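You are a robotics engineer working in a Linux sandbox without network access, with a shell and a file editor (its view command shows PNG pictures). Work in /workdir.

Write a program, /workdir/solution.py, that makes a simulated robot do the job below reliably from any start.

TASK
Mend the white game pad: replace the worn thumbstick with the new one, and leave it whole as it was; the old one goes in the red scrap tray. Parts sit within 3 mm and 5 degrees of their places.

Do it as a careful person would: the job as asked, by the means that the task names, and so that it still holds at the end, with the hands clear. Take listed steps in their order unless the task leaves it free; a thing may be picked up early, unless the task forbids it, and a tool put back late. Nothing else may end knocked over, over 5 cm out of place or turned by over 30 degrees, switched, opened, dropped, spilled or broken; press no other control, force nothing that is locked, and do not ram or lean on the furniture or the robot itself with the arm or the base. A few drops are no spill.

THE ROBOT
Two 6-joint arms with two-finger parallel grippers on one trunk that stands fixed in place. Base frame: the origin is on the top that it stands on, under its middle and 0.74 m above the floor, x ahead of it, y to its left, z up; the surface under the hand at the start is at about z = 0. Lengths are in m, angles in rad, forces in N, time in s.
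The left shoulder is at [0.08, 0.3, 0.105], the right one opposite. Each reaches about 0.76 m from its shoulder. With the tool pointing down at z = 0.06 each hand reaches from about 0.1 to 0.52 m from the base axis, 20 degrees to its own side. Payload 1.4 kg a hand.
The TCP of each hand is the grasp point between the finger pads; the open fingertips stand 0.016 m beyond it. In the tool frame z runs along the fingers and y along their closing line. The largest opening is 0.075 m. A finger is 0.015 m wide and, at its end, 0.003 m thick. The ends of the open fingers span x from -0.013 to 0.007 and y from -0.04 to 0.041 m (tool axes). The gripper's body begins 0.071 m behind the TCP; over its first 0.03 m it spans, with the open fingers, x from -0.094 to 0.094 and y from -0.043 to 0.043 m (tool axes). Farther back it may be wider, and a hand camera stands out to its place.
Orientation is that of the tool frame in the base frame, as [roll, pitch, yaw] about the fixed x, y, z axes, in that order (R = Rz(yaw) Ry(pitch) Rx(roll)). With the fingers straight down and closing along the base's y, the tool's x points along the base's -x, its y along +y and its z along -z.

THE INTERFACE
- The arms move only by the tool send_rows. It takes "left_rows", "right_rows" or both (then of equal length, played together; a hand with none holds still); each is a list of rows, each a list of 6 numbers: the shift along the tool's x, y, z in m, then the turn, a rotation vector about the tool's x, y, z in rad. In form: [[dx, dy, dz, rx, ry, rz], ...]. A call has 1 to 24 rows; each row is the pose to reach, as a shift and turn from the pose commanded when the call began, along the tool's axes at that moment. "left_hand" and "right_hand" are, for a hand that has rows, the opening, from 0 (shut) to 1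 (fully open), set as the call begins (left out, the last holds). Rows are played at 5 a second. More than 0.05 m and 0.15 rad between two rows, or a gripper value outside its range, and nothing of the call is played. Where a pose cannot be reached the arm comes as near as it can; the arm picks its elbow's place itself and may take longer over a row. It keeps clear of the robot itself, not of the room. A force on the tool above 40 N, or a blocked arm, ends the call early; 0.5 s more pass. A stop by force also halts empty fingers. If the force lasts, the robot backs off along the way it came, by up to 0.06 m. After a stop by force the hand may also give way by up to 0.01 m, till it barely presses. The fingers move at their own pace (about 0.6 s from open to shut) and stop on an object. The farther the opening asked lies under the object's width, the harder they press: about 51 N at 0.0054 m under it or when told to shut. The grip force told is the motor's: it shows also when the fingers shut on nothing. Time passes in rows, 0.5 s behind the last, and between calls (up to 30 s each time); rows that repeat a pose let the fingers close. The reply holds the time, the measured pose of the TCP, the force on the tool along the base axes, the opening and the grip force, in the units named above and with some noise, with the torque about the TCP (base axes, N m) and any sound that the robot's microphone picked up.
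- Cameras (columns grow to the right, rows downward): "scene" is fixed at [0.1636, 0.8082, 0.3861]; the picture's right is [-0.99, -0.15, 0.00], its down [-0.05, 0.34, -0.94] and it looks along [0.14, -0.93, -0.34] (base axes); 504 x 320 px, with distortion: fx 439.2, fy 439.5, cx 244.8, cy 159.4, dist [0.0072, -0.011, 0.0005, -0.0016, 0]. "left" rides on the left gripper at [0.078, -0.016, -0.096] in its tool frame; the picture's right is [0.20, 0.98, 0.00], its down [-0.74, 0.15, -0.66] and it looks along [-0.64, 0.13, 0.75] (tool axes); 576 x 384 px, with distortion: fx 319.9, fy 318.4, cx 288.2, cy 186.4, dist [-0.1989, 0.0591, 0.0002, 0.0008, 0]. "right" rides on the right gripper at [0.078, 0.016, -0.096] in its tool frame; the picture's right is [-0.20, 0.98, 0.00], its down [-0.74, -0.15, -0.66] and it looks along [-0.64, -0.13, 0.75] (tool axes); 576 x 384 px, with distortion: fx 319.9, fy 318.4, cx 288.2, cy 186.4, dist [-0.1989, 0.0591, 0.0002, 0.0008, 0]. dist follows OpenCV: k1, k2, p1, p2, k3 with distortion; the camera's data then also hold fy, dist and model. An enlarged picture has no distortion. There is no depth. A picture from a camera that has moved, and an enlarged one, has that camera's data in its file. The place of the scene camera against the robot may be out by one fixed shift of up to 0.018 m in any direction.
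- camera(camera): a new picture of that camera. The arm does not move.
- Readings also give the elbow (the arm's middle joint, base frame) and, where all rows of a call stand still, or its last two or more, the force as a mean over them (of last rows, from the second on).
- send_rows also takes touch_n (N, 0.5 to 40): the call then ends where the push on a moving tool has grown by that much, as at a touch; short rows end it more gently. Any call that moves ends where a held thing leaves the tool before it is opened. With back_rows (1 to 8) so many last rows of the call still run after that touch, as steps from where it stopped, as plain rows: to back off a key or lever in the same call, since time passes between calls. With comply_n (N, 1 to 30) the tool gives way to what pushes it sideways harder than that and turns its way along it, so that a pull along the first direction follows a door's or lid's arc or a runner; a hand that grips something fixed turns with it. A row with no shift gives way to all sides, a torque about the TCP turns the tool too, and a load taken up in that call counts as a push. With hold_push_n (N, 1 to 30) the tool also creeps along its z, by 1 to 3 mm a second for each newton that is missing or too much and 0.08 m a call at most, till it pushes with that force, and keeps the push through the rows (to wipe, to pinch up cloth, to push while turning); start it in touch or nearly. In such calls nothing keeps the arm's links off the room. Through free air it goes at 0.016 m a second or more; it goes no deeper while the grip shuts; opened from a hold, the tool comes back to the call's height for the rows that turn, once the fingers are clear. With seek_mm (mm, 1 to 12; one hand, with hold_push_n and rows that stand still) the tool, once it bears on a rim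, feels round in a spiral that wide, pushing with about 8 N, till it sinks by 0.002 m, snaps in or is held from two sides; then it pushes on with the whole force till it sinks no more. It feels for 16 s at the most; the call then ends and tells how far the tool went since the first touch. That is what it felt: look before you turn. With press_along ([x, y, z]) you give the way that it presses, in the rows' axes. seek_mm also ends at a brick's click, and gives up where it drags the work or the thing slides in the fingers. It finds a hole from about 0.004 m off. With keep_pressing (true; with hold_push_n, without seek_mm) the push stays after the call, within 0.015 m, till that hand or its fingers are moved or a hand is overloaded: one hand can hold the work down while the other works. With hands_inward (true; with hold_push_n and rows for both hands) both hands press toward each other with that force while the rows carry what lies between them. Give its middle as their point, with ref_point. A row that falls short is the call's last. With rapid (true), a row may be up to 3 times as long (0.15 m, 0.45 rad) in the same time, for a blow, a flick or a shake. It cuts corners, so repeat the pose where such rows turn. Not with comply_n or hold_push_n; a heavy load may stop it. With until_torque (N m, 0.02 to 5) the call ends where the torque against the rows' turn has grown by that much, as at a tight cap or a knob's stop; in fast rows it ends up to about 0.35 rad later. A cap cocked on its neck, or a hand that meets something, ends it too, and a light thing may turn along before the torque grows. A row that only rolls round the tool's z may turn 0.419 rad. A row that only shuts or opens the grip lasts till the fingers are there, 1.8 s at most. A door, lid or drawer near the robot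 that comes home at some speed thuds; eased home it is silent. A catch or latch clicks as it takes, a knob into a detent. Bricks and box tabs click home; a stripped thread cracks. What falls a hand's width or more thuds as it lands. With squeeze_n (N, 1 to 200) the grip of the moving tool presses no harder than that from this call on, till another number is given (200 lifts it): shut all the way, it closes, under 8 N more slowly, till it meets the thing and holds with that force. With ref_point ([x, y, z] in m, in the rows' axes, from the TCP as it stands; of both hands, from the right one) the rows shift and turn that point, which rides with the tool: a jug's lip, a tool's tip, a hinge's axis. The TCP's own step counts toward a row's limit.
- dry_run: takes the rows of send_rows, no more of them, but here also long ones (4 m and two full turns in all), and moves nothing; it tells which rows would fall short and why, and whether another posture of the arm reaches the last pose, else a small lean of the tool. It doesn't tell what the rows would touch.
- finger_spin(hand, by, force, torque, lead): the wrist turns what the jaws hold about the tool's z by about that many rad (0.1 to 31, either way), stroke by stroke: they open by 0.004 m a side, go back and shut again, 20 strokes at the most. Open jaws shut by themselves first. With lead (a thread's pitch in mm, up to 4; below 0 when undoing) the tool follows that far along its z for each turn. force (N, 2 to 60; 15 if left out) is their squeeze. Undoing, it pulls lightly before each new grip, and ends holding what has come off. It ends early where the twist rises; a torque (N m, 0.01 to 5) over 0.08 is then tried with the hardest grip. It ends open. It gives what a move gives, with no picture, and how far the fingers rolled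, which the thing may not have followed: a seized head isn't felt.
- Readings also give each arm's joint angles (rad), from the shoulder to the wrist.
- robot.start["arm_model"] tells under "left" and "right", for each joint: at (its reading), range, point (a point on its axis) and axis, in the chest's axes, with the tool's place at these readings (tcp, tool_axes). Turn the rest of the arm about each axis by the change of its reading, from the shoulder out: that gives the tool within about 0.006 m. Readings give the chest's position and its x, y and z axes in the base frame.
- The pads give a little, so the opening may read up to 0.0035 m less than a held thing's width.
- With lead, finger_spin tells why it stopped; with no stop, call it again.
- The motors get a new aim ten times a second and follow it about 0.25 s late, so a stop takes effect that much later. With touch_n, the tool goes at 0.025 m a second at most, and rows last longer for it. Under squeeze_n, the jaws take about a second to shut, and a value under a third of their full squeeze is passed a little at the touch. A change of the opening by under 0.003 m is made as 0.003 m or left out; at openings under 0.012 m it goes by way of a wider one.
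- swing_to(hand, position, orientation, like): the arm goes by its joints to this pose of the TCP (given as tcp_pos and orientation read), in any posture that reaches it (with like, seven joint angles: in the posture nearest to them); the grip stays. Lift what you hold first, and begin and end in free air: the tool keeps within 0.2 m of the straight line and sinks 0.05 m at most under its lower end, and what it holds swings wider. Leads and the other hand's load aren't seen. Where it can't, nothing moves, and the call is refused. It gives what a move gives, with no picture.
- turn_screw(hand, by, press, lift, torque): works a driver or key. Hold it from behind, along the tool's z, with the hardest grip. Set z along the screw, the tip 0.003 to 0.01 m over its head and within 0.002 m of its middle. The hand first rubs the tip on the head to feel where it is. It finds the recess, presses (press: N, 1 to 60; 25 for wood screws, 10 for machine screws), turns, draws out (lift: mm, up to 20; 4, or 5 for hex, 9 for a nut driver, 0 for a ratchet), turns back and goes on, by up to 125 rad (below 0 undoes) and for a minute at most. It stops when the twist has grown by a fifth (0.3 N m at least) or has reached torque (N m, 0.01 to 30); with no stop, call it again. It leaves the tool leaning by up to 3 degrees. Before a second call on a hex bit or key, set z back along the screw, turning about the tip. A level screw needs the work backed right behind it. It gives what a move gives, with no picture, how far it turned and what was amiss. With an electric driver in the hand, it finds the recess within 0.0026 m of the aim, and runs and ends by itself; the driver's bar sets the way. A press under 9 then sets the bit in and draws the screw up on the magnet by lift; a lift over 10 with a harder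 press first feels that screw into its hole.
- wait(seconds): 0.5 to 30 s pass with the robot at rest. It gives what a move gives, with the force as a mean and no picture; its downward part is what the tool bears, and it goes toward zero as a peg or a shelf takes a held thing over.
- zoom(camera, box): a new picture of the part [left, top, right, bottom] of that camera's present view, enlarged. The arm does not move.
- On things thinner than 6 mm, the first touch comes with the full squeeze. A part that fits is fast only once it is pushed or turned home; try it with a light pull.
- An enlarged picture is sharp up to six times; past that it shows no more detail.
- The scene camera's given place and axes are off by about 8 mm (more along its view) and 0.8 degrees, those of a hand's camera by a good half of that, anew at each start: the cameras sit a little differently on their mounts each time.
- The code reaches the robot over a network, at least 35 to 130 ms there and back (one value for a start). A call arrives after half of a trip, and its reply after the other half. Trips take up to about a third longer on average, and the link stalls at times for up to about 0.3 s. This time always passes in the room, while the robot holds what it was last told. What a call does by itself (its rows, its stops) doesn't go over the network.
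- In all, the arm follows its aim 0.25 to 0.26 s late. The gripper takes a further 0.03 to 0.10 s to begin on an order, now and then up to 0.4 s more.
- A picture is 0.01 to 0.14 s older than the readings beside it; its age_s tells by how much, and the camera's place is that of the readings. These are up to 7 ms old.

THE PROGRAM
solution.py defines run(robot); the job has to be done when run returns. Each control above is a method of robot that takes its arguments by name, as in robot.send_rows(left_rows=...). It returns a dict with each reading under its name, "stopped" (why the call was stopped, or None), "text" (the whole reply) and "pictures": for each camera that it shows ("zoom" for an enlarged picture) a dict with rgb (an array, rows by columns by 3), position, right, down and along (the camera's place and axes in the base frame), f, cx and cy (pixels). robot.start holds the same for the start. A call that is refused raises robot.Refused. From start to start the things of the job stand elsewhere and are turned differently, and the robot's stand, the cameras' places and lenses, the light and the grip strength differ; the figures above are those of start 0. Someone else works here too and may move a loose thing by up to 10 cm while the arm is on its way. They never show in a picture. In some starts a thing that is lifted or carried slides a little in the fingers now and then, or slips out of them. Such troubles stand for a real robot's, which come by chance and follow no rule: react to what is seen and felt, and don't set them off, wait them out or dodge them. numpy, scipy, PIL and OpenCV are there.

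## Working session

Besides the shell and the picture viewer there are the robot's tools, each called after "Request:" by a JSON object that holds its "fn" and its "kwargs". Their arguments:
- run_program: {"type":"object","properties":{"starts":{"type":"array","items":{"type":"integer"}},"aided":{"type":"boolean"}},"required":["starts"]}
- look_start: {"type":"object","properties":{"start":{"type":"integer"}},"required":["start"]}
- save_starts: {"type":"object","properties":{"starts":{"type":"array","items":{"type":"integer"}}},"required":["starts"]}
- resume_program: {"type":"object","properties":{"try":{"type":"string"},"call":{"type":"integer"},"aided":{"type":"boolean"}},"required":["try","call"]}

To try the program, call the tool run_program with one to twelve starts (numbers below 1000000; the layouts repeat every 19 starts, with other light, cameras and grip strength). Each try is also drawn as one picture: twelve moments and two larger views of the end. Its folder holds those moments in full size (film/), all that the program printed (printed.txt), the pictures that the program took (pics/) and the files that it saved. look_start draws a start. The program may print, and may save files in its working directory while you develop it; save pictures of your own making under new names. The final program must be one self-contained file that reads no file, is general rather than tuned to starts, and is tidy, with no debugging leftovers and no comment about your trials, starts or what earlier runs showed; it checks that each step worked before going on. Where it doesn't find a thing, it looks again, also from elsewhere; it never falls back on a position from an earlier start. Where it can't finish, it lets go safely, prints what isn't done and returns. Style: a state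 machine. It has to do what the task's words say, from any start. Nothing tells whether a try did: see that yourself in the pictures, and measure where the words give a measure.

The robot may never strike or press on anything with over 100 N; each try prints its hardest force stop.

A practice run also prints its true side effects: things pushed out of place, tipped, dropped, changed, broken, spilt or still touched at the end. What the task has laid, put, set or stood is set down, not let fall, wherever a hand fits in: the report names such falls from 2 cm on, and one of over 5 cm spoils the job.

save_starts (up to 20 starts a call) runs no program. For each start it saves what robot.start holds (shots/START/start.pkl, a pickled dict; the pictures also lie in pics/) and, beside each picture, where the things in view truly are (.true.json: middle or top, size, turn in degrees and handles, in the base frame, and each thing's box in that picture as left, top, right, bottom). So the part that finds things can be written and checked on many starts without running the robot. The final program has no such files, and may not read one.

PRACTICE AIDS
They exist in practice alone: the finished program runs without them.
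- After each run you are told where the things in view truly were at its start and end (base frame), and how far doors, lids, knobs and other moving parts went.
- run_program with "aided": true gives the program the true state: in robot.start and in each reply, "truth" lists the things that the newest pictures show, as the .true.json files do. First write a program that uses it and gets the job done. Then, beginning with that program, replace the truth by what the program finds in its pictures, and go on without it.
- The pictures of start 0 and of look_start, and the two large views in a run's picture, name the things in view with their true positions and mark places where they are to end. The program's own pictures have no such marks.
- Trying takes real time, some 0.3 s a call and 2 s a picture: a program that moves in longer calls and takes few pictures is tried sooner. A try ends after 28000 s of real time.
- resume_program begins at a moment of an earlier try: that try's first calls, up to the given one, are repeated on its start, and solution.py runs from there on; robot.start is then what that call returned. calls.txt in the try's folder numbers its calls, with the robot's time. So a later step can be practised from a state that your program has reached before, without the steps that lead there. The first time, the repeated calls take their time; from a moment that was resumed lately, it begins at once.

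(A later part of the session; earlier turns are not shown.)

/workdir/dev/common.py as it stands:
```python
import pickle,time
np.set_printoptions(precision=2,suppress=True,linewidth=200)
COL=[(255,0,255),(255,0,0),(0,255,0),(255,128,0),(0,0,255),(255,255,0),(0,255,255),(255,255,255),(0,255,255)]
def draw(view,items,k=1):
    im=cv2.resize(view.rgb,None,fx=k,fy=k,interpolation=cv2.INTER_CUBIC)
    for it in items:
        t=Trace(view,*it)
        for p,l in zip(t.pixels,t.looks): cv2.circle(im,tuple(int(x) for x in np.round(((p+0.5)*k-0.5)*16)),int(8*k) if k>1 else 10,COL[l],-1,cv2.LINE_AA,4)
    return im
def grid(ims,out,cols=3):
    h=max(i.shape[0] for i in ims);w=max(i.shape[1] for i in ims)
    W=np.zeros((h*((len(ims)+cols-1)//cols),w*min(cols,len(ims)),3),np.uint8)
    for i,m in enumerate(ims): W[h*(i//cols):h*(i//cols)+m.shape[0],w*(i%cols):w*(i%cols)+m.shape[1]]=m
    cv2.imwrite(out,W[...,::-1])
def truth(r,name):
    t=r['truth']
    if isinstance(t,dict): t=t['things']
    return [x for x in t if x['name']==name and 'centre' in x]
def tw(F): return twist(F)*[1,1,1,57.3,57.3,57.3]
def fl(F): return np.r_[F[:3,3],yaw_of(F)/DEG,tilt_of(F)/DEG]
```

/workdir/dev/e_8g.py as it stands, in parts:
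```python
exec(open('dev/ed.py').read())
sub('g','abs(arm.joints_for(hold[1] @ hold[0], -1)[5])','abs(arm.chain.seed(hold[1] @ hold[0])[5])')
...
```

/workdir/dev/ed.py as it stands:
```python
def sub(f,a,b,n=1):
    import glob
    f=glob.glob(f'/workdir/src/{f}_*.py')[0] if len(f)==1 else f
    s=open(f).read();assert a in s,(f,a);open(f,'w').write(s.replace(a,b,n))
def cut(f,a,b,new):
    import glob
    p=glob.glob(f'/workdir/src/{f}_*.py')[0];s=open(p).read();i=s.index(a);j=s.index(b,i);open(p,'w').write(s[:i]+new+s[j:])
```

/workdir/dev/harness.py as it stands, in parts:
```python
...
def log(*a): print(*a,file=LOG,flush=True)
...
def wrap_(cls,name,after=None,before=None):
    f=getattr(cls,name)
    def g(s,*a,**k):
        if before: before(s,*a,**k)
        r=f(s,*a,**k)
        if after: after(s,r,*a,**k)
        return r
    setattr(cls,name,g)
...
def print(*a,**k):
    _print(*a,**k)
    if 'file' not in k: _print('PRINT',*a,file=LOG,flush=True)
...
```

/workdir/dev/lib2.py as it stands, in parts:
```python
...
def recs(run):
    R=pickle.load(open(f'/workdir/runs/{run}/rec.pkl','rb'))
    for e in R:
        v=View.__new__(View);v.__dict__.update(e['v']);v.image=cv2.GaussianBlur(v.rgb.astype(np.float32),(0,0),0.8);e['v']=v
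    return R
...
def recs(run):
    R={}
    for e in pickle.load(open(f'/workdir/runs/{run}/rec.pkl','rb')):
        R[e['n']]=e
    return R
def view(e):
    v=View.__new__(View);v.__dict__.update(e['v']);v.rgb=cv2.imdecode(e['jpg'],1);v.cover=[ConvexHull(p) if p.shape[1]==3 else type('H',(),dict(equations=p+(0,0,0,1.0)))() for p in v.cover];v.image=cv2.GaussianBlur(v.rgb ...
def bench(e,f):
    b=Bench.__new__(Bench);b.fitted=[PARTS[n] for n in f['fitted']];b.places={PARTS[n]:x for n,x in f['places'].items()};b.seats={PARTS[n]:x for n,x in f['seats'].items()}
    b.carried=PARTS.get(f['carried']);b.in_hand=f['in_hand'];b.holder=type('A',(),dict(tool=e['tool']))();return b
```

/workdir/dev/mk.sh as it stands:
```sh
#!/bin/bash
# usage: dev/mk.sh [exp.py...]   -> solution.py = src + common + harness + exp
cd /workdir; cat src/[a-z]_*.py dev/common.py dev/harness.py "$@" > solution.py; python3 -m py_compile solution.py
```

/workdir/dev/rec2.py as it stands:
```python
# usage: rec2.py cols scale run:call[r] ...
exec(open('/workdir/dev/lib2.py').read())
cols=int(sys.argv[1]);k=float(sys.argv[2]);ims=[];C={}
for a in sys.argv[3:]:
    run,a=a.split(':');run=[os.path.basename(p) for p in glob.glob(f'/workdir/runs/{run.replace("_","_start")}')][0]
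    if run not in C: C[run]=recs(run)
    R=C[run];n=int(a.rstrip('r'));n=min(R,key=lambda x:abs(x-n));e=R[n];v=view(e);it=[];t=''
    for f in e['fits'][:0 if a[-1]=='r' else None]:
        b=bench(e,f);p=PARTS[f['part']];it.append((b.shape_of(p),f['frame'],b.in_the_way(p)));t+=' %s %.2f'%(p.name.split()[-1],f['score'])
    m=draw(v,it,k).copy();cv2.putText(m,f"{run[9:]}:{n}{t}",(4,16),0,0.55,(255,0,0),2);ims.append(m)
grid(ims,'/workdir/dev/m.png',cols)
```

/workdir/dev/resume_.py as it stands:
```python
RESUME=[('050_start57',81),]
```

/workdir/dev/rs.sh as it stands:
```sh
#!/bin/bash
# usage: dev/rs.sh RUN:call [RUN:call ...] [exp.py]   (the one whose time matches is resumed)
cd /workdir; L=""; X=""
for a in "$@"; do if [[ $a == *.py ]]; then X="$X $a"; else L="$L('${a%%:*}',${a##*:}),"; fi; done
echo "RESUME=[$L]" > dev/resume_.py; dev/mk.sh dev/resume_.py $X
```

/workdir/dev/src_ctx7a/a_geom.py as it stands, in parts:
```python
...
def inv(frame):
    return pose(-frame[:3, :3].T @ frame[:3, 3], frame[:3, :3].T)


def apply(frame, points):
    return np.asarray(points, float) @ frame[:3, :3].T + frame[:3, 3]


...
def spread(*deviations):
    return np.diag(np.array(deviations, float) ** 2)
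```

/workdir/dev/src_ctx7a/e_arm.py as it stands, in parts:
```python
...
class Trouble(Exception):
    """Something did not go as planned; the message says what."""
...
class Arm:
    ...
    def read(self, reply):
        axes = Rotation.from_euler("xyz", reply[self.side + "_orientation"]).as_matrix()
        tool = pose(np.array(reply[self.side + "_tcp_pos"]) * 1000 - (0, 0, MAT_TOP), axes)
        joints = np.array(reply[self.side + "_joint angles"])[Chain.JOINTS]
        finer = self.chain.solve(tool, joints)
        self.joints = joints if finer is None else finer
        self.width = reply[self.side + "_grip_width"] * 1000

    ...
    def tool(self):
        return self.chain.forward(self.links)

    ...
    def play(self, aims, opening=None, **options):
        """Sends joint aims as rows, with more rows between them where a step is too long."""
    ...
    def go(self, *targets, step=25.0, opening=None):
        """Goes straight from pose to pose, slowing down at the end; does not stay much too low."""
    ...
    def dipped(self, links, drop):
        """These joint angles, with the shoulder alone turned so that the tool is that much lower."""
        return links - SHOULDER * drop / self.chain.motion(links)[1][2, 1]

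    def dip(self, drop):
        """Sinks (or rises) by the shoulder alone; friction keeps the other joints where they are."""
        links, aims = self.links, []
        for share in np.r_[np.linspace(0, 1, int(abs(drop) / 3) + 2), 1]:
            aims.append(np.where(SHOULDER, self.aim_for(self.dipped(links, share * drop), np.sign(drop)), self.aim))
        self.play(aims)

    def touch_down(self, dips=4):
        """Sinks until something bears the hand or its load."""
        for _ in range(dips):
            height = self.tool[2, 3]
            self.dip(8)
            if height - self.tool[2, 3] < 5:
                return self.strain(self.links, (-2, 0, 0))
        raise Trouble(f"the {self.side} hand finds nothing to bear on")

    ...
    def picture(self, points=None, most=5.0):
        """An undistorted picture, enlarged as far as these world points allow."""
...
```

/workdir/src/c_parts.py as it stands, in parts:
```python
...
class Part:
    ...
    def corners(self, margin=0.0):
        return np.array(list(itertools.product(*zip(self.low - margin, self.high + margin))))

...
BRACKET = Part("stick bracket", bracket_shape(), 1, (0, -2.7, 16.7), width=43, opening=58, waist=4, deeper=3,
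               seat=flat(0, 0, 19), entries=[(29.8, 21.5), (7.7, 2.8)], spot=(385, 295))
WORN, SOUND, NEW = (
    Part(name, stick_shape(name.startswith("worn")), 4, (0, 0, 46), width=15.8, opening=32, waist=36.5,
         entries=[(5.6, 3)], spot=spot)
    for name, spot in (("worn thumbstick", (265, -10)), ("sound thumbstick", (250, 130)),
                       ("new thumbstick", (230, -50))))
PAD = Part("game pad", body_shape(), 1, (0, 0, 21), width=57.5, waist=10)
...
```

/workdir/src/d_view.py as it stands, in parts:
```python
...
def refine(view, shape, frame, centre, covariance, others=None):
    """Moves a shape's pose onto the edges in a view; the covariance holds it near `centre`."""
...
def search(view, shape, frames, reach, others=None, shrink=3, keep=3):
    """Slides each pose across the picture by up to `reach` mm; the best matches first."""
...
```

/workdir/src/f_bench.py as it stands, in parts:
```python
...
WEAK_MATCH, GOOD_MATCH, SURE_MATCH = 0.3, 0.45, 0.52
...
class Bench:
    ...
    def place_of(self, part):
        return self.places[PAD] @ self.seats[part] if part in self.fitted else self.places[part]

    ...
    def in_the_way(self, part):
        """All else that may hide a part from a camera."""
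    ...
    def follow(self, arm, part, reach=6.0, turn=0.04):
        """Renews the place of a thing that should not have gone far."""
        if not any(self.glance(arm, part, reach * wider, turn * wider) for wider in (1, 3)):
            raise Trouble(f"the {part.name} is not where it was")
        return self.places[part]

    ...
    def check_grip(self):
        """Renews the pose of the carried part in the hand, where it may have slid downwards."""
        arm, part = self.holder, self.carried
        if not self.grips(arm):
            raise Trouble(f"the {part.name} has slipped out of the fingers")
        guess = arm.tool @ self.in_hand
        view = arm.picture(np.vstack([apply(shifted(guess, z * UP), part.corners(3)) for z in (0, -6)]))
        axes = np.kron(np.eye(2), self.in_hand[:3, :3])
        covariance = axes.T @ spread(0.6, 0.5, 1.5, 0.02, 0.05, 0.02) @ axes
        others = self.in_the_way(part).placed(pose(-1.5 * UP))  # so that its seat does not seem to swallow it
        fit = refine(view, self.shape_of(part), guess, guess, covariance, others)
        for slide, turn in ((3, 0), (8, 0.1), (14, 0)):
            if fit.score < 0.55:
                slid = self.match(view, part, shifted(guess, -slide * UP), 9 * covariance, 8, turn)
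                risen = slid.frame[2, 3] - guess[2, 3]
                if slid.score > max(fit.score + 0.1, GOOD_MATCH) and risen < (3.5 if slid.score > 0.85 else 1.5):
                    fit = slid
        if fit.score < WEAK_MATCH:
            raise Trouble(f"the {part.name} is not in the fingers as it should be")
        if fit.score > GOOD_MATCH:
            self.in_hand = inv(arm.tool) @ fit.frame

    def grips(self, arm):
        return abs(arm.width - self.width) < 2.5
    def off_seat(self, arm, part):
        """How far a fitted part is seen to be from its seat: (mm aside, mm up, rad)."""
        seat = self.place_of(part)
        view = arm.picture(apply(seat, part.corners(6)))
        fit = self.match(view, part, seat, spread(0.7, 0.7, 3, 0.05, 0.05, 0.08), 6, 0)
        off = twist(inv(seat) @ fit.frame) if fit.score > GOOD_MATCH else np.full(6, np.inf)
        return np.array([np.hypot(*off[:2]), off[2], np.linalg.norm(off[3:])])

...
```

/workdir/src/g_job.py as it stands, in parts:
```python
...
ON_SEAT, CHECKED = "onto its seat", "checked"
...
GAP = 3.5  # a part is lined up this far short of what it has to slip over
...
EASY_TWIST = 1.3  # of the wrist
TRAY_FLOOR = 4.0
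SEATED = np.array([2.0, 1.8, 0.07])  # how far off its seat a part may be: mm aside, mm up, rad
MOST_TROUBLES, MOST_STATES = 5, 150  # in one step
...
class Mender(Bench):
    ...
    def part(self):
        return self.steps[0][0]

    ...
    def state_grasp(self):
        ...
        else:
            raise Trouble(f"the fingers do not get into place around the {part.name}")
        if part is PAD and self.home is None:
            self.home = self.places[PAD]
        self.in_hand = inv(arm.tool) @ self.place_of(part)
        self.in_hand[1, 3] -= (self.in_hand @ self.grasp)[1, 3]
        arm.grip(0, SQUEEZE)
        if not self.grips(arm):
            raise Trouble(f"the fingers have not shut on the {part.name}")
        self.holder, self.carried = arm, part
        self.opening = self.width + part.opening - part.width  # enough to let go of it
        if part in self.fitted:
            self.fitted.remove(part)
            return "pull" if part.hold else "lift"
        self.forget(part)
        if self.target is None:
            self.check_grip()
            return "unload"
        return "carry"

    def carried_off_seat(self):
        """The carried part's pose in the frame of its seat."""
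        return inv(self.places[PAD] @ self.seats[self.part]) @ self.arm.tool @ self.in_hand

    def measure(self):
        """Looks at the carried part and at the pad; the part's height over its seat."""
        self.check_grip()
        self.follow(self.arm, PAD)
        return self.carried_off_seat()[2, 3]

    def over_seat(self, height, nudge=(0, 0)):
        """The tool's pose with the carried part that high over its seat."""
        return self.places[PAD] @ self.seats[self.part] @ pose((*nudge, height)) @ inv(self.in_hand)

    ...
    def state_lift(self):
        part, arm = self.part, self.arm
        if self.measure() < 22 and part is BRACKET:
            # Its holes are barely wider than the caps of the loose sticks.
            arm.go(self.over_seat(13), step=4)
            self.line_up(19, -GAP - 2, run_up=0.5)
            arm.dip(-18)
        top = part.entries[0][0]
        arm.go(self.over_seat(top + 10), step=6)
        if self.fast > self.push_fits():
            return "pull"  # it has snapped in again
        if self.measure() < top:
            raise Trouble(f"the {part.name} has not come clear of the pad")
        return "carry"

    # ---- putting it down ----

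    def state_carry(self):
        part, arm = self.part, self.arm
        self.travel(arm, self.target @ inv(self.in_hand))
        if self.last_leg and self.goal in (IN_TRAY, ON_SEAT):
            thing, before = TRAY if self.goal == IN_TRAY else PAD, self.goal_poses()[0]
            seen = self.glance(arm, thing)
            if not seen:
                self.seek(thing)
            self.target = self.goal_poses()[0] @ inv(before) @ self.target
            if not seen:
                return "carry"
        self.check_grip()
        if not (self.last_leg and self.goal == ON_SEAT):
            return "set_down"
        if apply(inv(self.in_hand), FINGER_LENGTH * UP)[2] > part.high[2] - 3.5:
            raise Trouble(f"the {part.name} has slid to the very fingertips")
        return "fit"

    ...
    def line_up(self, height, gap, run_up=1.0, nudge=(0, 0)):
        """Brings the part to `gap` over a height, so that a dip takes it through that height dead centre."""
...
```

View /workdir/dev/m.png

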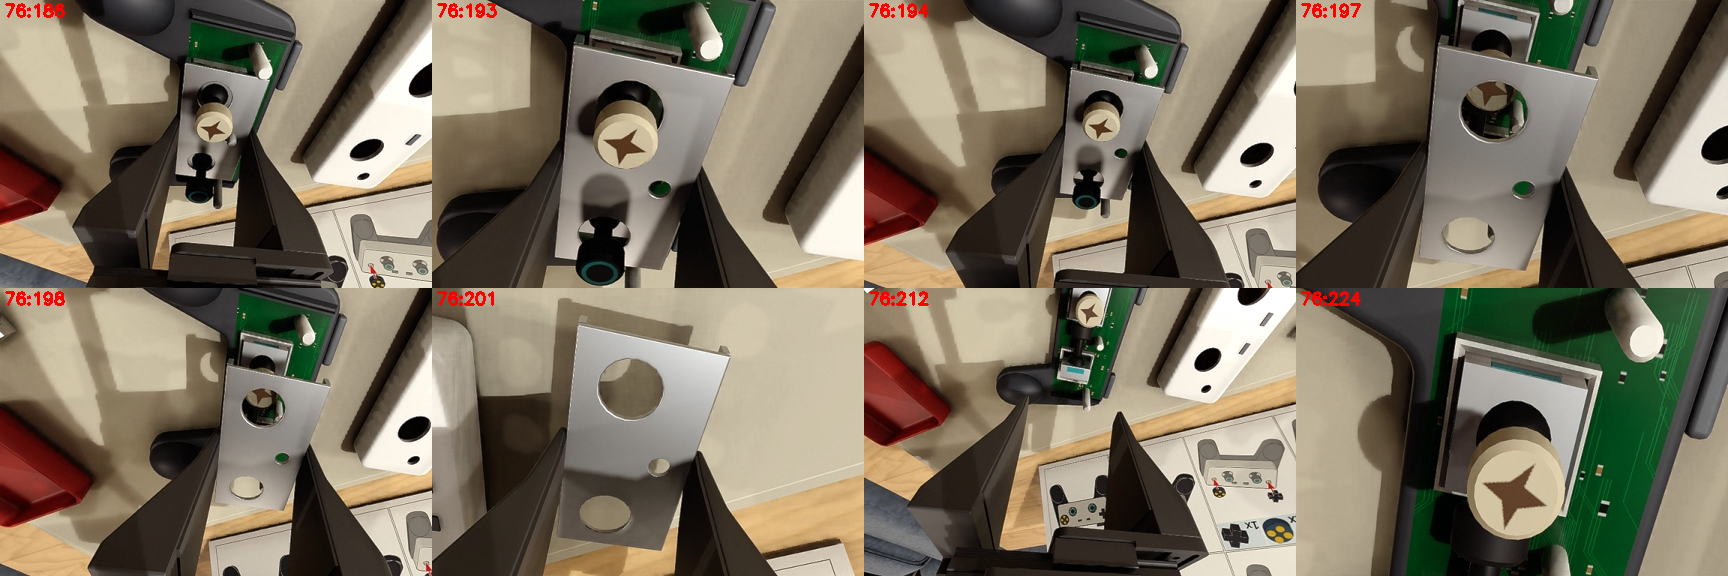

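```bash
cd /workdir; cat > dev/t61.py <<'E'
exec(open('/workdir/dev/lib2.py').read())
import re
ims=[]
for f in sorted(glob.glob('/workdir/runs/05[07]_start*/log.txt')+glob.glob('/workdir/runs/049_start*/log.txt')):
    run=f.split('/')[3];L=open(f).read().split('\n')
    k=[i for i,l in enumerate(L) if 'dip -18' in l]
    if not k: continue
    k=k[0];n=int(re.search(r'#(\d+)',L[k-3]).group(1));meas=L[k-2].strip()
    R=recs(run);e=R[n];fit=e['fits'][-1];e0=R[n-1];v=view(e0);b=bench(e0,fit)
    b.holder.tool=e['tool']
    # pad as seen in the frame of this picture
    pad=fit['frame'];b.places[PAD]=pad;v.camera=e['v']['camera']
    out=[]
    for s in (WORN,SOUND):
        seat=b.place_of(s);ft=refine(v,s.shape,seat,seat,spread(1.5,1.5,0.1,.003,.003,.01),b.in_the_way(s))
        out.append('%s %.2f %s'%(s.name[0],ft.score,(inv(seat)@ft.frame)[:2,3].round(1)))
    after=[l.strip() for l in L[k:k+5] if 'MEASURE' in l]
    print(run,n,meas[8:],L[k-1].split()[-1],L[k].split()[3],*out,b.seats[WORN][0,3],after[0][8:22])
E
python3 dev/t61.py
```

```text
049_start19 199 [-1.4  0.3 13.7  0.2  1.1 -0.1] 47.3 63.3 w 0.50 [ 0.  -0.1] s 0.73 [-0.1 -0. ] -26.0 [ 0.5 -0.2 41.
049_start20 182 [-0.9 -0.  13.   0.3  1.   0.2] 45.4 62.7 w 0.53 [0.2 0. ] s 0.71 [0.1 0.3] -26.0 [-0.2  0.1 38.
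049_start21 191 [-1.  -0.2 12.6  0.1  0.8 -0.2] 47.0 60.3 w 0.67 [ 0.1 -0. ] s 0.75 [-0.1  0.2] -26.0 [ 0.8 -0.4 39.
049_start23 247 [-1.2  0.3 13.   0.2  1.   0.2] 47.1 65.8 w 0.57 [ 0.4 -0.2] s 0.75 [0.2 0.2] -26.0 [-0.9 -0.3 37.
049_start29 192 [-1.3 -0.2 11.6  0.1  1.1 -0. ] 44.4 59.5 w 0.65 [0.3 0.1] s 0.73 [0.1 0.1] -26.0 [ 0.5 -0.2 39.
049_start30 208 [-1.2 -0.1 13.5  0.4  1.1  0. ] 47.3 63.7 w 0.68 [-0.1  0.1] s 0.35 [0.3 0.2] 26.0 [ 0.5 -0.2 37.
049_start34 203 [-1.3  0.2 11.7 -0.1  1.2 -0.3] 44.3 57.0 w 0.77 [ 0.1 -0.2] s 0.74 [-0.  -0.1] -26.0 [ 1.3 -0.7 42.
049_start40 206 [-2.1  0.3 12.7  0.2  2.1 -0.1] 45.8 59.7 w 0.71 [0.1 0. ] s 0.71 [-0.   0.3] -26.0 [ 0.4  0.2 39.
049_start41 191 [-0.7  0.5 13.9  0.1  1.8 -0. ] 47.3 64.6 w 0.59 [0.3 0. ] s 0.80 [-0.1 -0. ] -26.0 [-0.9 -0.1 38.
049_start43 210 [-0.8  0.2 12.9  0.3  0.9 -0.1] 47.1 63.4 w 0.56 [ 0.4 -0.3] s 0.77 [-0.2 -0.1] -26.0 [-0.7 -0.2 38.
049_start44 199 [-1.1 -0.3 14.   0.1  0.8  0. ] 49.0 63.2 w 0.52 [-0.  -0.1] s 0.75 [-0.3  0. ] -26.0 [-0.1  0.2 38.
049_start45 188 [-1.5  0.1 12.9 -0.1  1.3 -0.2] 45.7 61.6 w 0.58 [-0.4 -0.1] s 0.76 [-0.2 -0. ] -26.0 [-0.  -0.1 39.
050_start23 196 [-0.7 -0.1 14.3  0.4  1.   0.3] 46.6 61.1 w 0.59 [-0.1 -0.2] s 0.78 [-0.3  0.3] -26.0 [ 0.2 -0.3 38.
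050_start30 222 [-0.8  0.5 14.4  0.3  0.7  0.2] 48.6 65.8 w 0.60 [ 0.3 -0.1] s 0.76 [-0.2  0.3] -26.0 [ 1.1 -0.  39.
050_start43 210 [-0.8 -0.1 13.8 -0.1  0.8  0.2] 47.4 66.3 w 0.58 [ 0.3 -0. ] s 0.78 [0.  0.1] -26.0 [ 0.  -0.3 40.
050_start58 192 [-1.   0.4 11.7 -0.2  1.2 -0.1] 44.2 62.0 w 0.53 [0.6 0.3] s 0.70 [0.3 0.3] -26.0 [ 0.4 -0.7 39.
050_start59 194 [-0.4  0.3 13.8 -0.3  0.8 -0.3] 46.9 59.5 w 0.60 [0.3 0.2] s 0.76 [0.1 0.2] -26.0 [ 1.4 -0.8 41.
050_start60 193 [-0.6  0.3 12.8  0.2  1.1 -0.1] 46.6 62.2 w 0.55 [ 0.2 -0.1] s 0.73 [ 0. -0.] -26.0 [ 0.5 -0.4 41.
050_start62 209 [-1.1  0.4 12.5  0.2  1.2  0.1] 45.3 60.2 w 0.59 [-0.1  0.1] s 0.77 [0.  0.2] -26.0 [ 0.6 -0.9 39.
050_start63 188 [-1.8  0.4 12.   0.   1.3  0. ] 46.1 59.8 w 0.57 [-0.1 -0. ] s 0.75 [-0.1  0.2] -26.0 [ 0.4  0.  39.
050_start64 193 [-1.2  0.9 11.5  0.3  1.2  0. ] 45.3 59.3 w 0.61 [ 0.3 -0.1] s 0.70 [0.2 0.1] -26.0 [ 1.5 -0.7 45.
050_start65 203 [-1.3  0.3 12.   0.2  1.1 -0.1] 46.2 60.1 w 0.59 [ 0.5 -0.3] s 0.70 [0.2 0.2] -26.0 [-0.5  0.  42.
057_start66 188 [-0.9  0.1 13.3 -0.2  0.6 -0.1] 46.3 59.5 w 0.60 [ 0.1 -0.1] s 0.63 [-0.2 -0. ] -26.0 [-0.1 -0.7 38.
057_start67 194 [-0.7  0.4 13.3 -0.2  1.2 -0.1] 46.2 60.9 w 0.63 [ 0.3 -0. ] s 0.74 [0.  0.1] -26.0 [-0.8 -0.6 40.
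057_start68 214 [-1.5  0.3 12.2  0.3  1.3  0.1] 46.3 61.0 w 0.72 [0.2 0. ] s 0.73 [-0.1  0.1] -26.0 [-0.2 -0.2 38.
057_start69 198 [-1.   0.  14.   0.1  1.4 -0. ] 47.6 63.0 w 0.70 [ 0.2 -0.1] s 0.78 [-0.3 -0.1] -26.0 [ 1.  -0.7 38.
057_start70 205 [-1.8 -0.3 12.6  0.2  1.3 -0. ] 46.7 62.9 w 0.71 [ 0.3 -0.2] s 0.74 [ 0.1 -0.1] -26.0 [ 0.8  0.1 41.
057_start71 196 [-1.   0.4 12.1 -0.1  1.9  0.1] 45.4 57.7 w 0.54 [ 0.4 -0.3] s 0.74 [-0.1 -0.1] -26.0 [ 1.4 -1.4 39.
057_start72 194 [-0.5  0.4 13.5  0.1  1.1  0.3] 46.7 59.7 w 0.60 [ 0.3 -0.1] s 0.72 [0.2 0. ] -26.0 [ 0.6 -0.4 40.
057_start73 200 [-0.8  0.1 13.4  0.1  0.9 -0.3] 46.6 62.7 w 0.47 [ 0.4 -0.3] s 0.76 [-0.1 -0.1] -26.0 [-1.1  0.6 38.
057_start74 197 [-1.7  0.  12.7 -0.1  1.2 -0. ] 47.0 60.8 w 0.60 [0.3 0.1] s 0.76 [-0.  -0.1] -26.0 [ 0.5 -2.2 40.
057_start75 209 [-1.6  0.5 12.4 -0.1  1.4 -0. ] 46.6 61.5 w 0.64 [0.3 0.1] s 0.72 [0.2 0.3] -26.0 [ 0.5 -0.3 40.
057_start76 194 [-1.8  0.2 12.3 -0.3  1.5 -0.2] 46.1 60.4 w 0.61 [ 0.3 -0.2] s 0.68 [ 0.2 -0. ] -26.0 [ 2.2  1.5 39.
057_start77 192 [-1.1 -0.2 12.5 -0.1  1.  -0. ] 46.2 63.7 w 0.46 [-0.1 -0.1] s 0.76 [-0.2 -0.1] -26.0 [-0.2 -0.4 39.
```

```bash
cd /workdir; cp -r src dev/src_ctx8a; cat > dev/e_9a.py <<'E'
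exec(open('dev/ed.py').read())
sub('f','''        """Renews the pose of the carried part in the hand, where it may have slid downwards."""
''','''        """Renews the pose of the carried part in the hand, where it may have slid; tells whether it was made out."""
''')
sub('f','''        if fit.score < WEAK_MATCH:
            raise Trouble(f"the {part.name} is not in the fingers as it should be")
        if fit.score > GOOD_MATCH:
            self.in_hand = inv(arm.tool) @ fit.frame
''','''        if fit.score > GOOD_MATCH:
            self.in_hand = inv(arm.tool) @ fit.frame
        return fit.score > WEAK_MATCH
''')
sub('g','''        self.check_grip()
        self.follow(self.arm, PAD)
''','''        if not self.check_grip():
            raise Trouble(f"the {self.part.name} is not in the fingers as it should be")
        self.follow(self.arm, PAD)
''')
sub('g','''        self.check_grip()
        if not (self.last_leg and self.goal == ON_SEAT):
            return "set_down"
        if apply''','''        if not (self.last_leg and self.goal == ON_SEAT):
            self.check_grip()
            return "set_down"
        self.measure()
        if apply''')
sub('g','''            raise Trouble(f"the fingers have not shut on the {part.name}")
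''','''            raise Trouble(f"the fingers have not shut on the {part.name}")
        if self.target is not None and arm.width > self.width + 0.8:
            raise Trouble(f"the {part.name} has tipped between the fingers")
''')
sub('e','''    def touch_down(''','''    def rise(self, way):
        """Rises by the shoulder alone, and creeps on until it has come the whole way."""
        height = self.tool[2, 3] + way
        self.dip(1 - way)
        for _ in range(8):
            if self.tool[2, 3] < height - 0.8:
                self.play([self.dipped(self.aim, self.tool[2, 3] - height)] * 2)

    def touch_down(''')
E
python3 dev/e_9a.py
cat > dev/x_ride.py <<'E'
def main(m,state):
    arm=m.arm
    m.measure()
    arm.go(m.over_seat(13), step=4)
    for nudge in [(0,0),(-1,0),(-1.7,0),(-2.4,0),(1,0),(1.7,0),(2.4,0),(0,1.2),(0,2),(0,-1.2),(0,-2)]:
        log('NUDGE',nudge)
        m.line_up(19,-GAP-2,0.5,nudge)
        arm.rise(23-m.carried_off_seat()[2,3])
        log('RISEN',tw(m.carried_off_seat()).round(1))
        h=m.measure()
        for s in (WORN,SOUND): m.off_seat(arm,s)
        arm.dip(h-13)
E
dev/rs.sh 057_start76:184 dev/x_ride.py; grep -n "LIFT" runs/057_start66/log.txt runs/057_start71/log.txt runs/049_start30/log.txt | head -20
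```

```text
runs/057_start66/log.txt:50:[58] LIFT ('direction cross', 'aside') t=144 real=352
runs/057_start66/log.txt:82:[83] LIFT ('button disc', 'aside') t=177 real=412
runs/057_start66/log.txt:126:[123] LIFT ('face plate', 'aside') t=236 real=497
runs/057_start66/log.txt:164:[154] LIFT ('lock cap', 'aside') t=280 real=570
runs/057_start66/log.txt:194:[182] LIFT ('stick bracket', 'aside') t=327 real=626
runs/057_start66/log.txt:240:[220] LIFT ('worn thumbstick', 'into the tray') t=386 real=684
runs/057_start71/log.txt:50:[59] LIFT ('direction cross', 'aside') t=149 real=366
runs/057_start71/log.txt:84:[86] LIFT ('button disc', 'aside') t=189 real=438
runs/057_start71/log.txt:126:[125] LIFT ('face plate', 'aside') t=249 real=524
runs/057_start71/log.txt:166:[159] LIFT ('lock cap', 'aside') t=296 real=600
runs/057_start71/log.txt:198:[189] LIFT ('stick bracket', 'aside') t=345 real=659
runs/057_start71/log.txt:243:[227] LIFT ('worn thumbstick', 'into the tray') t=404 real=719
runs/049_start30/log.txt:74:[79] LIFT ('direction cross', 'aside') t=163 real=269
runs/049_start30/log.txt:108:[107] LIFT ('button disc', 'aside') t=201 real=328
runs/049_start30/log.txt:149:[145] LIFT ('face plate', 'aside') t=260 real=418
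runs/049_start30/log.txt:180:[170] LIFT ('lock cap', 'aside') t=296 real=484
runs/049_start30/log.txt:208:[197] LIFT ('stick bracket', 'aside') t=339 real=540
```

Request:
{"fn": "resume_program", "kwargs": {"try": "057_start76", "call": 184}}

```text
start 76: the program ran to its end; ended at 548 s after 163 calls; force stops 0; side effects: gamepad bracket is still touched; picture: runs/058_start76/film.png
truly, at the start (base frame, m): game pad body middle [0.262, 0.23, 0.029], turned -82.0 degrees; thumbstick middle [0.225, -0.045, 0.027], turned -90.0 degrees; thumbstick middle [0.281, 0.206, 0.041], turned -82.0 degrees; face plate middle [0.285, 0.233, 0.033], turned -82.0 degrees; direction cross middle [0.287, 0.285, 0.051], turned -82.0 degrees; button disc middle [0.301, 0.184, 0.052], turned -82.0 degrees; worn thumbstick middle [0.274, 0.258, 0.041], turned -82.0 degrees; red scrap tray middle [0.305, -0.14, 0.019], turned -90.0 degrees; beige work mat middle [0.305, 0.115, 0.003], turned -90.0 degrees; game pad leaflet middle [0.589, 0.149, 0.133], turned -93.0 degrees; white usb plug middle [0.424, 0.6, 0.006], turned 180.0 degrees; blue usb plug middle [0.461, 0.6, 0.006], turned -180.0 degrees; blue usb plug middle [0.499, 0.6, 0.006], turned 180.0 degrees
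truly, at the end (base frame, m): game pad body middle [0.318, 0.068, 0.029], turned -35.0 degrees; thumbstick middle [0.226, -0.044, 0.027], turned -90.0 degrees; thumbstick middle [0.348, 0.066, 0.041], turned -35.0 degrees; stick bracket middle [0.328, 0.084, 0.043], turned -35.0 degrees; lock cap middle [0.278, 0.301, 0.011], turned -35.0 degrees; face plate middle [0.367, 0.194, 0.019], turned -35.0 degrees; direction cross middle [0.255, 0.193, 0.011], turned -35.0 degrees; button disc middle [0.218, 0.214, 0.011], turned -35.0 degrees; worn thumbstick middle [0.306, 0.096, 0.041], turned -35.0 degrees; beige work mat middle [0.306, 0.116, 0.003], turned -90.0 degrees; red scrap tray middle [0.306, -0.139, 0.019], turned -90.0 degrees; game pad leaflet middle [0.589, 0.149, 0.133], turned -93.0 degrees
```

```bash
cd /workdir; python3 dev/lg.py 058_start76 -v | grep -v "land\|INHAND\|pad 0\|from z\|dip" | cut -c1-120
```

```text
058_start76
resumed ('057_start76', 184)
MEASURE [0.6 -0.6 -0.8 -0.5 -0.2 -0.3]
NUDGE (0, 0)
MEASURE [-1.2 -0.5 11.4 -0.2 1.2 0.1]
MEASURE [-1.5 -0.3 12.7 -0.2 1.5 -0.]
RISEN [0.6 -0.1 25.1 -0.3 -0.6 -0.1]
MEASURE [0.4 -0.5 24.8 -0.9 -0.7 -0.3]
#200 l thumbstick 0.63 len 72 d [0.4 -0.4 0.2 -0.2 -0.4 0.1]
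OFF worn thumbstick [0.5 0.2 0.5]
#201 l thumbstick 0.72 len 29 d [0. 0. -0.7 0. 1.2 -0.]
OFF sound thumbstick [0. -0.7 1.2]
NUDGE (-1, 0)
MEASURE [-1.7 0.3 14.7 0.3 1.2 -0.]
RISEN [0. 0.4 24. -0. -0.3 -0.2]
MEASURE [-0.4 0.2 23.3 -0.1 -0.3 -0.1]
#212 l thumbstick 0.70 len 76 d [0.2 -0.4 0.7 -0.2 -1.3 -0.1]
OFF worn thumbstick [0.5 0.7 1.3]
#213 l thumbstick 0.72 len 31 d [0.1 -0. -1. -0.1 1.1 -0.]
OFF sound thumbstick [0.1 -1. 1.1]
NUDGE (-1.7, 0)
MEASURE [-2.1 0.4 15.2 0.3 0.9 -0.2]
RISEN [-0.7 1. 25.2 0. -1. -0.2]
#224 l bracket 0.68 len 71 d [0.7 0.1 -3.2 0.3 -2.5 0.1]
MEASURE [0.1 0.8 18.5 0.3 -3.5 -0.2]
#226 l thumbstick 0.66 len 68 d [0.4 -0.2 -0.8 -0.2 -0.4 0.1]
OFF worn thumbstick [0.4 -0.8 0.5]
#227 l thumbstick 0.67 len 41 d [0.1 0. -0.4 0.2 0.1 -1.5]
OFF sound thumbstick [0.2 -0.4 1.5]
NUDGE (-2.4, 0)
MEASURE [-3.9 0.1 14.1 0.8 1.3 0.1]
RISEN [-3.1 0.4 22.4 0.4 0.1 0.]
MEASURE [-2.8 0.1 21.3 0.6 0.1 0.]
#239 l thumbstick 0.40 len 78 d [0.2 -0.2 0. -0.5 -0.6 -0.2]
OFF worn thumbstick [inf inf inf]
#240 l thumbstick 0.56 len 48 d [0.4 0.2 4.1 -0.3 -0.1 0.9]
OFF sound thumbstick [0.5 4.1 1.]
NUDGE (1, 0)
MEASURE [-0.2 0.8 13.7 -0.2 1.1 0.]
MEASURE [-0.4 0.6 12.5 0.1 1.3 0.1]
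RISEN [0.8 1.5 25.2 -0.1 -0.9 -0.2]
MEASURE [1.1 1. 23.8 0. -1.3 -0.2]
#258 l thumbstick 0.60 len 67 d [0.4 -0.1 -0.1 -0.5 -0.2 -0.1]
OFF worn thumbstick [0.5 -0.1 0.5]
#259 l thumbstick 0.69 len 30 d [0. 0. -0.7 0.1 1.1 -0.]
OFF sound thumbstick [0. -0.7 1.1]
NUDGE (1.7, 0)
MEASURE [1.5 0.4 16.5 0.4 0.5 -0.]
MEASURE [0.1 0.1 14.3 0.1 1.3 -0.1]
MEASURE [0.7 -0.3 13.4 -0.1 0.7 -0.2]
RISEN [2.9 -0.4 25.2 -0.4 -1.3 -0.3]
MEASURE [3.1 -0.4 23.7 -0.3 -1.3 -0.3]
#276 l thumbstick 0.70 len 69 d [0.5 0.1 0.3 -0. 0.3 0.]
OFF worn thumbstick [0.5 0.3 0.3]
#277 l thumbstick 0.61 len 29 d [0.1 0.1 -0.8 -0.3 1.8 -0.]
OFF sound thumbstick [0.1 -0.8 1.8]
NUDGE (2.4, 0)
MEASURE [1.8 0.2 15.4 -0.2 0.8 -0.1]
RISEN [2.3 0.7 24.6 -0.3 -0.5 -0.]
MEASURE [2.5 0.6 23. -0.3 -0.5 -0.1]
#288 l thumbstick 0.67 len 70 d [0.5 0.3 1. 0.3 -0.9 0.3]
OFF worn thumbstick [0.6 1. 1.]
#289 l thumbstick 0.64 len 30 d [0. 0.2 -0.9 -0.4 1.5 0.]
OFF sound thumbstick [0.2 -0.9 1.5]
NUDGE (0, 1.2)
MEASURE [-1. 1.8 15.3 -0. 0.8 0.1]
MEASURE [-1.2 1.6 14. 0.2 1.4 0.1]
RISEN [0.5 1.1 24.1 -0.1 -0.7 0.1]
MEASURE [0.4 1.1 23.5 -0.1 -0.7 -0.]
#307 l thumbstick 0.63 len 74 d [-0. 0.1 0. -0.2 0.1 -0.1]
OFF worn thumbstick [0.1 0. 0.3]
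#308 l thumbstick 0.73 len 31 d [0. 0.1 -0.5 0. 1. -0.]
OFF sound thumbstick [0.1 -0.5 1.]
NUDGE (0, 2)
MEASURE [-0.8 1.8 14.1 -0.2 0.8 0.1]
RISEN [-0.2 2.3 24. -0.2 -0.8 -0.]
MEASURE [-0.8 1.9 23.5 -0.1 -0.8 -0.]
#317 l thumbstick 0.73 len 76 d [-0.1 0. 0.9 -1.4 -1. -0.3]
OFF worn thumbstick [0.1 0.9 1.8]
#318 l thumbstick 0.73 len 32 d [-0. 0.1 -0.6 -1.2 0.7 -0.6]
OFF sound thumbstick [0.1 -0.6 1.4]
NUDGE (0, -1.2)
MEASURE [-1.3 -0.3 13.9 0.2 0.9 -0.1]
MEASURE [-0.9 -1.4 15.3 0. 1.2 0.1]
RISEN [0. -1.4 22.4 -0.1 0.1 -0.2]
MEASURE [-0. -1.3 21.8 -0.4 0.4 -0.2]
#330 l thumbstick 0.60 len 77 d [-0.1 -0. 0.6 0.4 -0.8 0.2]
OFF worn thumbstick [0.1 0.6 1.]
#331 l thumbstick 0.67 len 36 d [-0. -0.1 -0.8 0.3 0.9 -0.2]
OFF sound thumbstick [0.1 -0.8 0.9]
NUDGE (0, -2)
MEASURE [-0.7 -1.8 14.3 -0. 0.9 0.2]
RISEN [1. -1.3 22.7 -0.2 -0.7 0.]
MEASURE [0.9 -1.5 21.7 -0.7 -0.8 -0.1]
#345 l thumbstick 0.59 len 71 d [-0.1 -0.2 0.6 0.1 -1. 0.2]
OFF worn thumbstick [0.2 0.6 1.]
#346 l thumbstick 0.69 len 31 d [-0. -0.1 -1.1 0.3 1. -0.]
OFF sound thumbstick [0.1 -1.1 1.]
```

```bash
cd /workdir; sed -n 193,199p runs/057_start76/calls.txt | cut -c1-200; cat > dev/x_peek.py <<'E'
def main(m,state):
    arm=m.arm
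    arm.read(arm.robot.start);arm.aim=arm.joints.copy()
    log('NOW',tw(m.carried_off_seat()).round(1))
    arm.picture(apply(arm.tool@m.in_hand,BRACKET.corners(10)))
    m.measure()
    for s in (WORN,SOUND): m.off_seat(arm,s)
E
dev/rs.sh 057_start76:184 dev/x_peek.py
```

```text
193 362.6 s zoom
194 362.8 s zoom
195 365.5 s send_rows
196 367.5 s send_rows
197 367.6 s zoom
198 367.8 s zoom
199 369.7 s send_rows
```

Request:
{"fn": "resume_program", "kwargs": {"try": "057_start76", "call": 195}}

```text
start 76: the program ran to its end; ended at 367 s after 5 calls; force stops 0; side effects: gamepad bracket is still touched; picture: runs/059_start76/film.png
truly, at the start (base frame, m): game pad body middle [0.262, 0.23, 0.029], turned -82.0 degrees; thumbstick middle [0.225, -0.045, 0.027], turned -90.0 degrees; thumbstick middle [0.281, 0.206, 0.041], turned -82.0 degrees; face plate middle [0.285, 0.233, 0.033], turned -82.0 degrees; direction cross middle [0.287, 0.285, 0.051], turned -82.0 degrees; button disc middle [0.301, 0.184, 0.052], turned -82.0 degrees; worn thumbstick middle [0.274, 0.258, 0.041], turned -82.0 degrees; red scrap tray middle [0.305, -0.14, 0.019], turned -90.0 degrees; beige work mat middle [0.305, 0.115, 0.003], turned -90.0 degrees; game pad leaflet middle [0.589, 0.149, 0.133], turned -93.0 degrees; white usb plug middle [0.424, 0.6, 0.006], turned 180.0 degrees; blue usb plug middle [0.461, 0.6, 0.006], turned -180.0 degrees; blue usb plug middle [0.499, 0.6, 0.006], turned 180.0 degrees
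truly, at the end (base frame, m): game pad body middle [0.318, 0.068, 0.029], turned -35.0 degrees; thumbstick middle [0.226, -0.044, 0.027], turned -90.0 degrees; thumbstick middle [0.352, 0.064, 0.044], turned -34.0 degrees; stick bracket middle [0.328, 0.086, 0.056], turned -35.0 degrees; lock cap middle [0.278, 0.301, 0.011], turned -35.0 degrees; face plate middle [0.367, 0.194, 0.019], turned -35.0 degrees; direction cross middle [0.255, 0.193, 0.011], turned -35.0 degrees; button disc middle [0.218, 0.214, 0.011], turned -35.0 degrees; worn thumbstick middle [0.309, 0.094, 0.044], turned -34.0 degrees; beige work mat middle [0.306, 0.116, 0.003], turned -90.0 degrees; red scrap tray middle [0.306, -0.139, 0.019], turned -90.0 degrees; game pad leaflet middle [0.589, 0.149, 0.133], turned -93.0 degrees
```

```bash
cd /workdir; python3 dev/lg.py 059_start76 -v | cut -c1-120; python3 dev/rec2.py 3 1 059_76:185r 059_76:188r 059_76:189r 058_76:237r 058_76:239r 058_76:240r
```

```text
059_start76
resumed ('057_start76', 184)
NOW [-1.5 1.5 28.2 0.2 -0.8 0.1]
INHAND bracket 0.74 [0.4 -0.1 -0.7 -0.9 -0.1 -0.5]
#187 l pad 0.54 len 42 d [1. 1.1 1. -0.1 -0.2 0.3]
MEASURE [-1.8 0.3 26.5 -0.6 -0.7 -0.7]
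#188 l thumbstick 0.44 len 53 d [-1.2 0.8 -3.5 -0.6 1.7 -1.5]
OFF worn thumbstick [inf inf inf]
#189 l thumbstick 0.29 len 29 d [-0. -0. 0.4 -0. -0.5 -0.]
OFF sound thumbstick [inf inf inf]
```

View /workdir/dev/m.png

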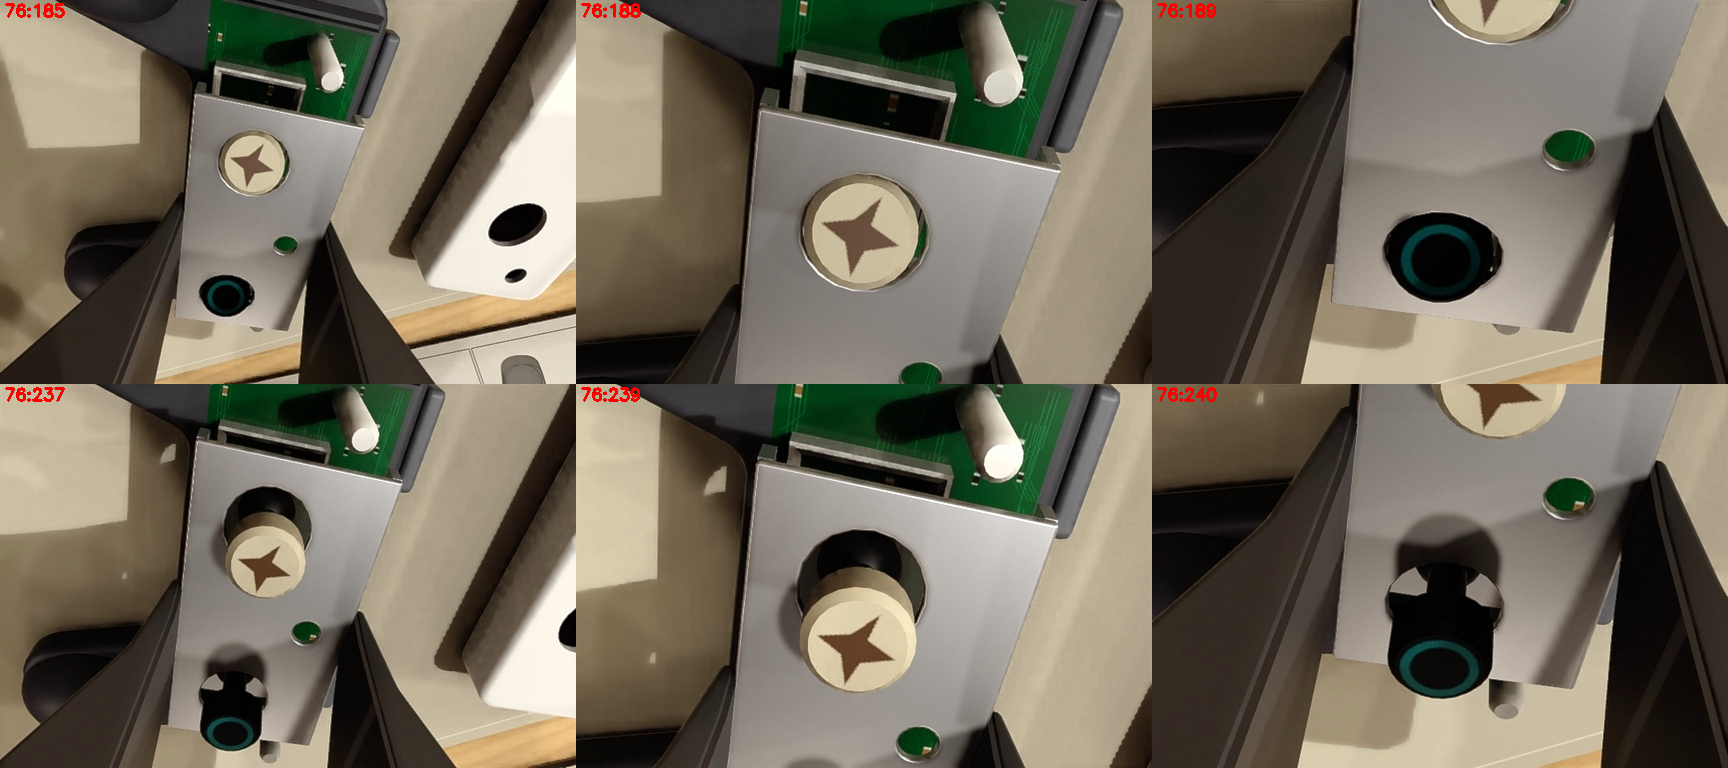

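```bash
cd /workdir; cat > dev/e_9b.py <<'E'
exec(open('dev/ed.py').read())
cut('e','    def rise(self, way):','    def touch_down(','''    def creep_up(self, way):
        """Rises by the shoulder alone, in steps that cannot overshoot."""
        height = self.tool[2, 3] + way
        for _ in range(12):
            short = height - self.tool[2, 3]
            if short > 0.7:
                self.play([self.dipped(self.aim, -share * short) for share in (0.35, 0.7, 1, 1)])

''')
sub('g','''        if self.measure() < 22 and part is BRACKET:
            # Its holes are barely wider than the caps of the loose sticks.
            arm.go(self.over_seat(13), step=4)
            self.line_up(19, -GAP - 2, run_up=0.5)
            arm.dip(-18)
''','''        if self.measure() < 22 and part is BRACKET:
            return "thread"
''')
sub('g','''    # ---- putting it down ----
''','''    def state_thread(self):
        """The bracket's holes are barely wider than the caps of the loose sticks, which must not ride up on it."""
        arm, nudge = self.arm, np.zeros(2)
        sticks = [stick for stick in (WORN, SOUND, NEW) if stick in self.fitted]
        arm.go(self.over_seat(13), step=4)
        for attempt in range(8):
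            self.line_up(STICK_CAPS, -GAP - 2, 0.5, nudge)
            arm.creep_up(STICK_CAPS - 1.5 - self.carried_off_seat()[2, 3])
            stray = self.carried_off_seat()[:2, 3]
            if np.linalg.norm(stray) < 1.0 + 0.1 * attempt:
                arm.creep_up(5.5)
                self.measure()
                heights = np.array([self.off_seat(arm, stick)[1] for stick in sticks])
                if np.all((heights < 2.5) | np.isinf(heights) & (attempt > 1)):
                    arm.creep_up(9)
                    return "lift"
            nudge -= 0.5 * stray
            arm.dip(self.carried_off_seat()[2, 3] - 13)
        raise Trouble("the stick bracket does not come off past the thumbsticks")

    # ---- putting it down ----
''')
sub('g','''TRAY_FLOOR = 4.0
''','''STICK_CAPS = 19.0  # so high over its seat, the bracket meets them from below
TRAY_FLOOR = 4.0
''')
E
python3 dev/e_9b.py; sed -n '/def creep_up/,/def touch_down/p' src/e_arm.py
cat >> dev/harness.py <<'E'
wrap_(Arm,'creep_up',lambda s,r,d:log('   creep',round(d,1),'z %.1f'%s.tool[2,3],MM[0] and tw(MM[0].carried_off_seat()).round(1)))
MM=[None];wrap_(Mender,'run',before=lambda s,*a:MM.__setitem__(0,s))
E
cat > dev/x_stop3.py <<'E'
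def main(m,state):
    m.steps=m.steps[:2]
    m.state_finish=lambda:None
    m.run(state)
E
dev/rs.sh 057_start76:184 057_start71:189 057_start66:182 dev/x_stop3.py
```

```text
    def creep_up(self, way):
        """Rises by the shoulder alone, in steps that cannot overshoot."""
        height = self.tool[2, 3] + way
        for _ in range(12):
            short = height - self.tool[2, 3]
            if short > 0.7:
                self.play([self.dipped(self.aim, -share * short) for share in (0.35, 0.7, 1, 1)])

    def touch_down(self, dips=4):
```

Request:
{"fn": "resume_program", "kwargs": {"try": "057_start76", "call": 184}}

```text
start 76: the program crashed; ended at 347 s after 0 calls; force stops 0; side effects: gamepad bracket is still touched; picture: runs/060_start76/film.png
truly, at the start (base frame, m): game pad body middle [0.262, 0.23, 0.029], turned -82.0 degrees; thumbstick middle [0.225, -0.045, 0.027], turned -90.0 degrees; thumbstick middle [0.281, 0.206, 0.041], turned -82.0 degrees; face plate middle [0.285, 0.233, 0.033], turned -82.0 degrees; direction cross middle [0.287, 0.285, 0.051], turned -82.0 degrees; button disc middle [0.301, 0.184, 0.052], turned -82.0 degrees; worn thumbstick middle [0.274, 0.258, 0.041], turned -82.0 degrees; red scrap tray middle [0.305, -0.14, 0.019], turned -90.0 degrees; beige work mat middle [0.305, 0.115, 0.003], turned -90.0 degrees; game pad leaflet middle [0.589, 0.149, 0.133], turned -93.0 degrees; white usb plug middle [0.424, 0.6, 0.006], turned 180.0 degrees; blue usb plug middle [0.461, 0.6, 0.006], turned -180.0 degrees; blue usb plug middle [0.499, 0.6, 0.006], turned 180.0 degrees
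truly, at the end (base frame, m): game pad body middle [0.318, 0.068, 0.029], turned -35.0 degrees; thumbstick middle [0.226, -0.044, 0.027], turned -90.0 degrees; thumbstick middle [0.349, 0.066, 0.041], turned -35.0 degrees; stick bracket middle [0.33, 0.084, 0.029], turned -35.0 degrees; lock cap middle [0.278, 0.301, 0.011], turned -35.0 degrees; face plate middle [0.367, 0.194, 0.019], turned -35.0 degrees; direction cross middle [0.255, 0.193, 0.011], turned -35.0 degrees; button disc middle [0.218, 0.214, 0.011], turned -35.0 degrees; worn thumbstick middle [0.306, 0.095, 0.041], turned -35.0 degrees; beige work mat middle [0.306, 0.116, 0.003], turned -90.0 degrees; red scrap tray middle [0.306, -0.139, 0.019], turned -90.0 degrees; game pad leaflet middle [0.589, 0.149, 0.133], turned -93.0 degrees
Traceback (most recent call last):
  File "solution.py", line 2131, in run
    if 'main' in globals(): main(m,state)
                            ~~~~^^^^^^^^^
  File "solution.py", line 2142, in main
    m.run(state)
    ~~~~~^^^^^^^
  File "solution.py", line 2072, in g
    r=f(s,*a,**k)
  File "solution.py", line 1484, in run
    state = getattr(self, "state_" + state)()
  File "solution.py", line 2071, in g
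    if before: before(s,*a,**k)
               ~~~~~~^^^^^^^^^^
  File "solution.py", line 2079, in _b
    save(s,_n[6:]);log('[%d] %s'%(s.left.robot.n,_n[6:].upper()),(s.part.name,s.goal) if s.steps else '','t=%.0f real=%.0f'%(s.left.robot.last['time'],time.time()-T0))
    ~~~~^^^^^^^^^^
  File "solution.py", line 2057, in save
    with open('ck.pkl','ab') as f: Pk(f).dump((n,state,arms,m.__dict__))
                                   ~~~~~~~~~~^^^^^^^^^^^^^^^^^^^^^^^^^^^
AttributeError: Can't get local object 'main.<locals>.<lambda>'
```

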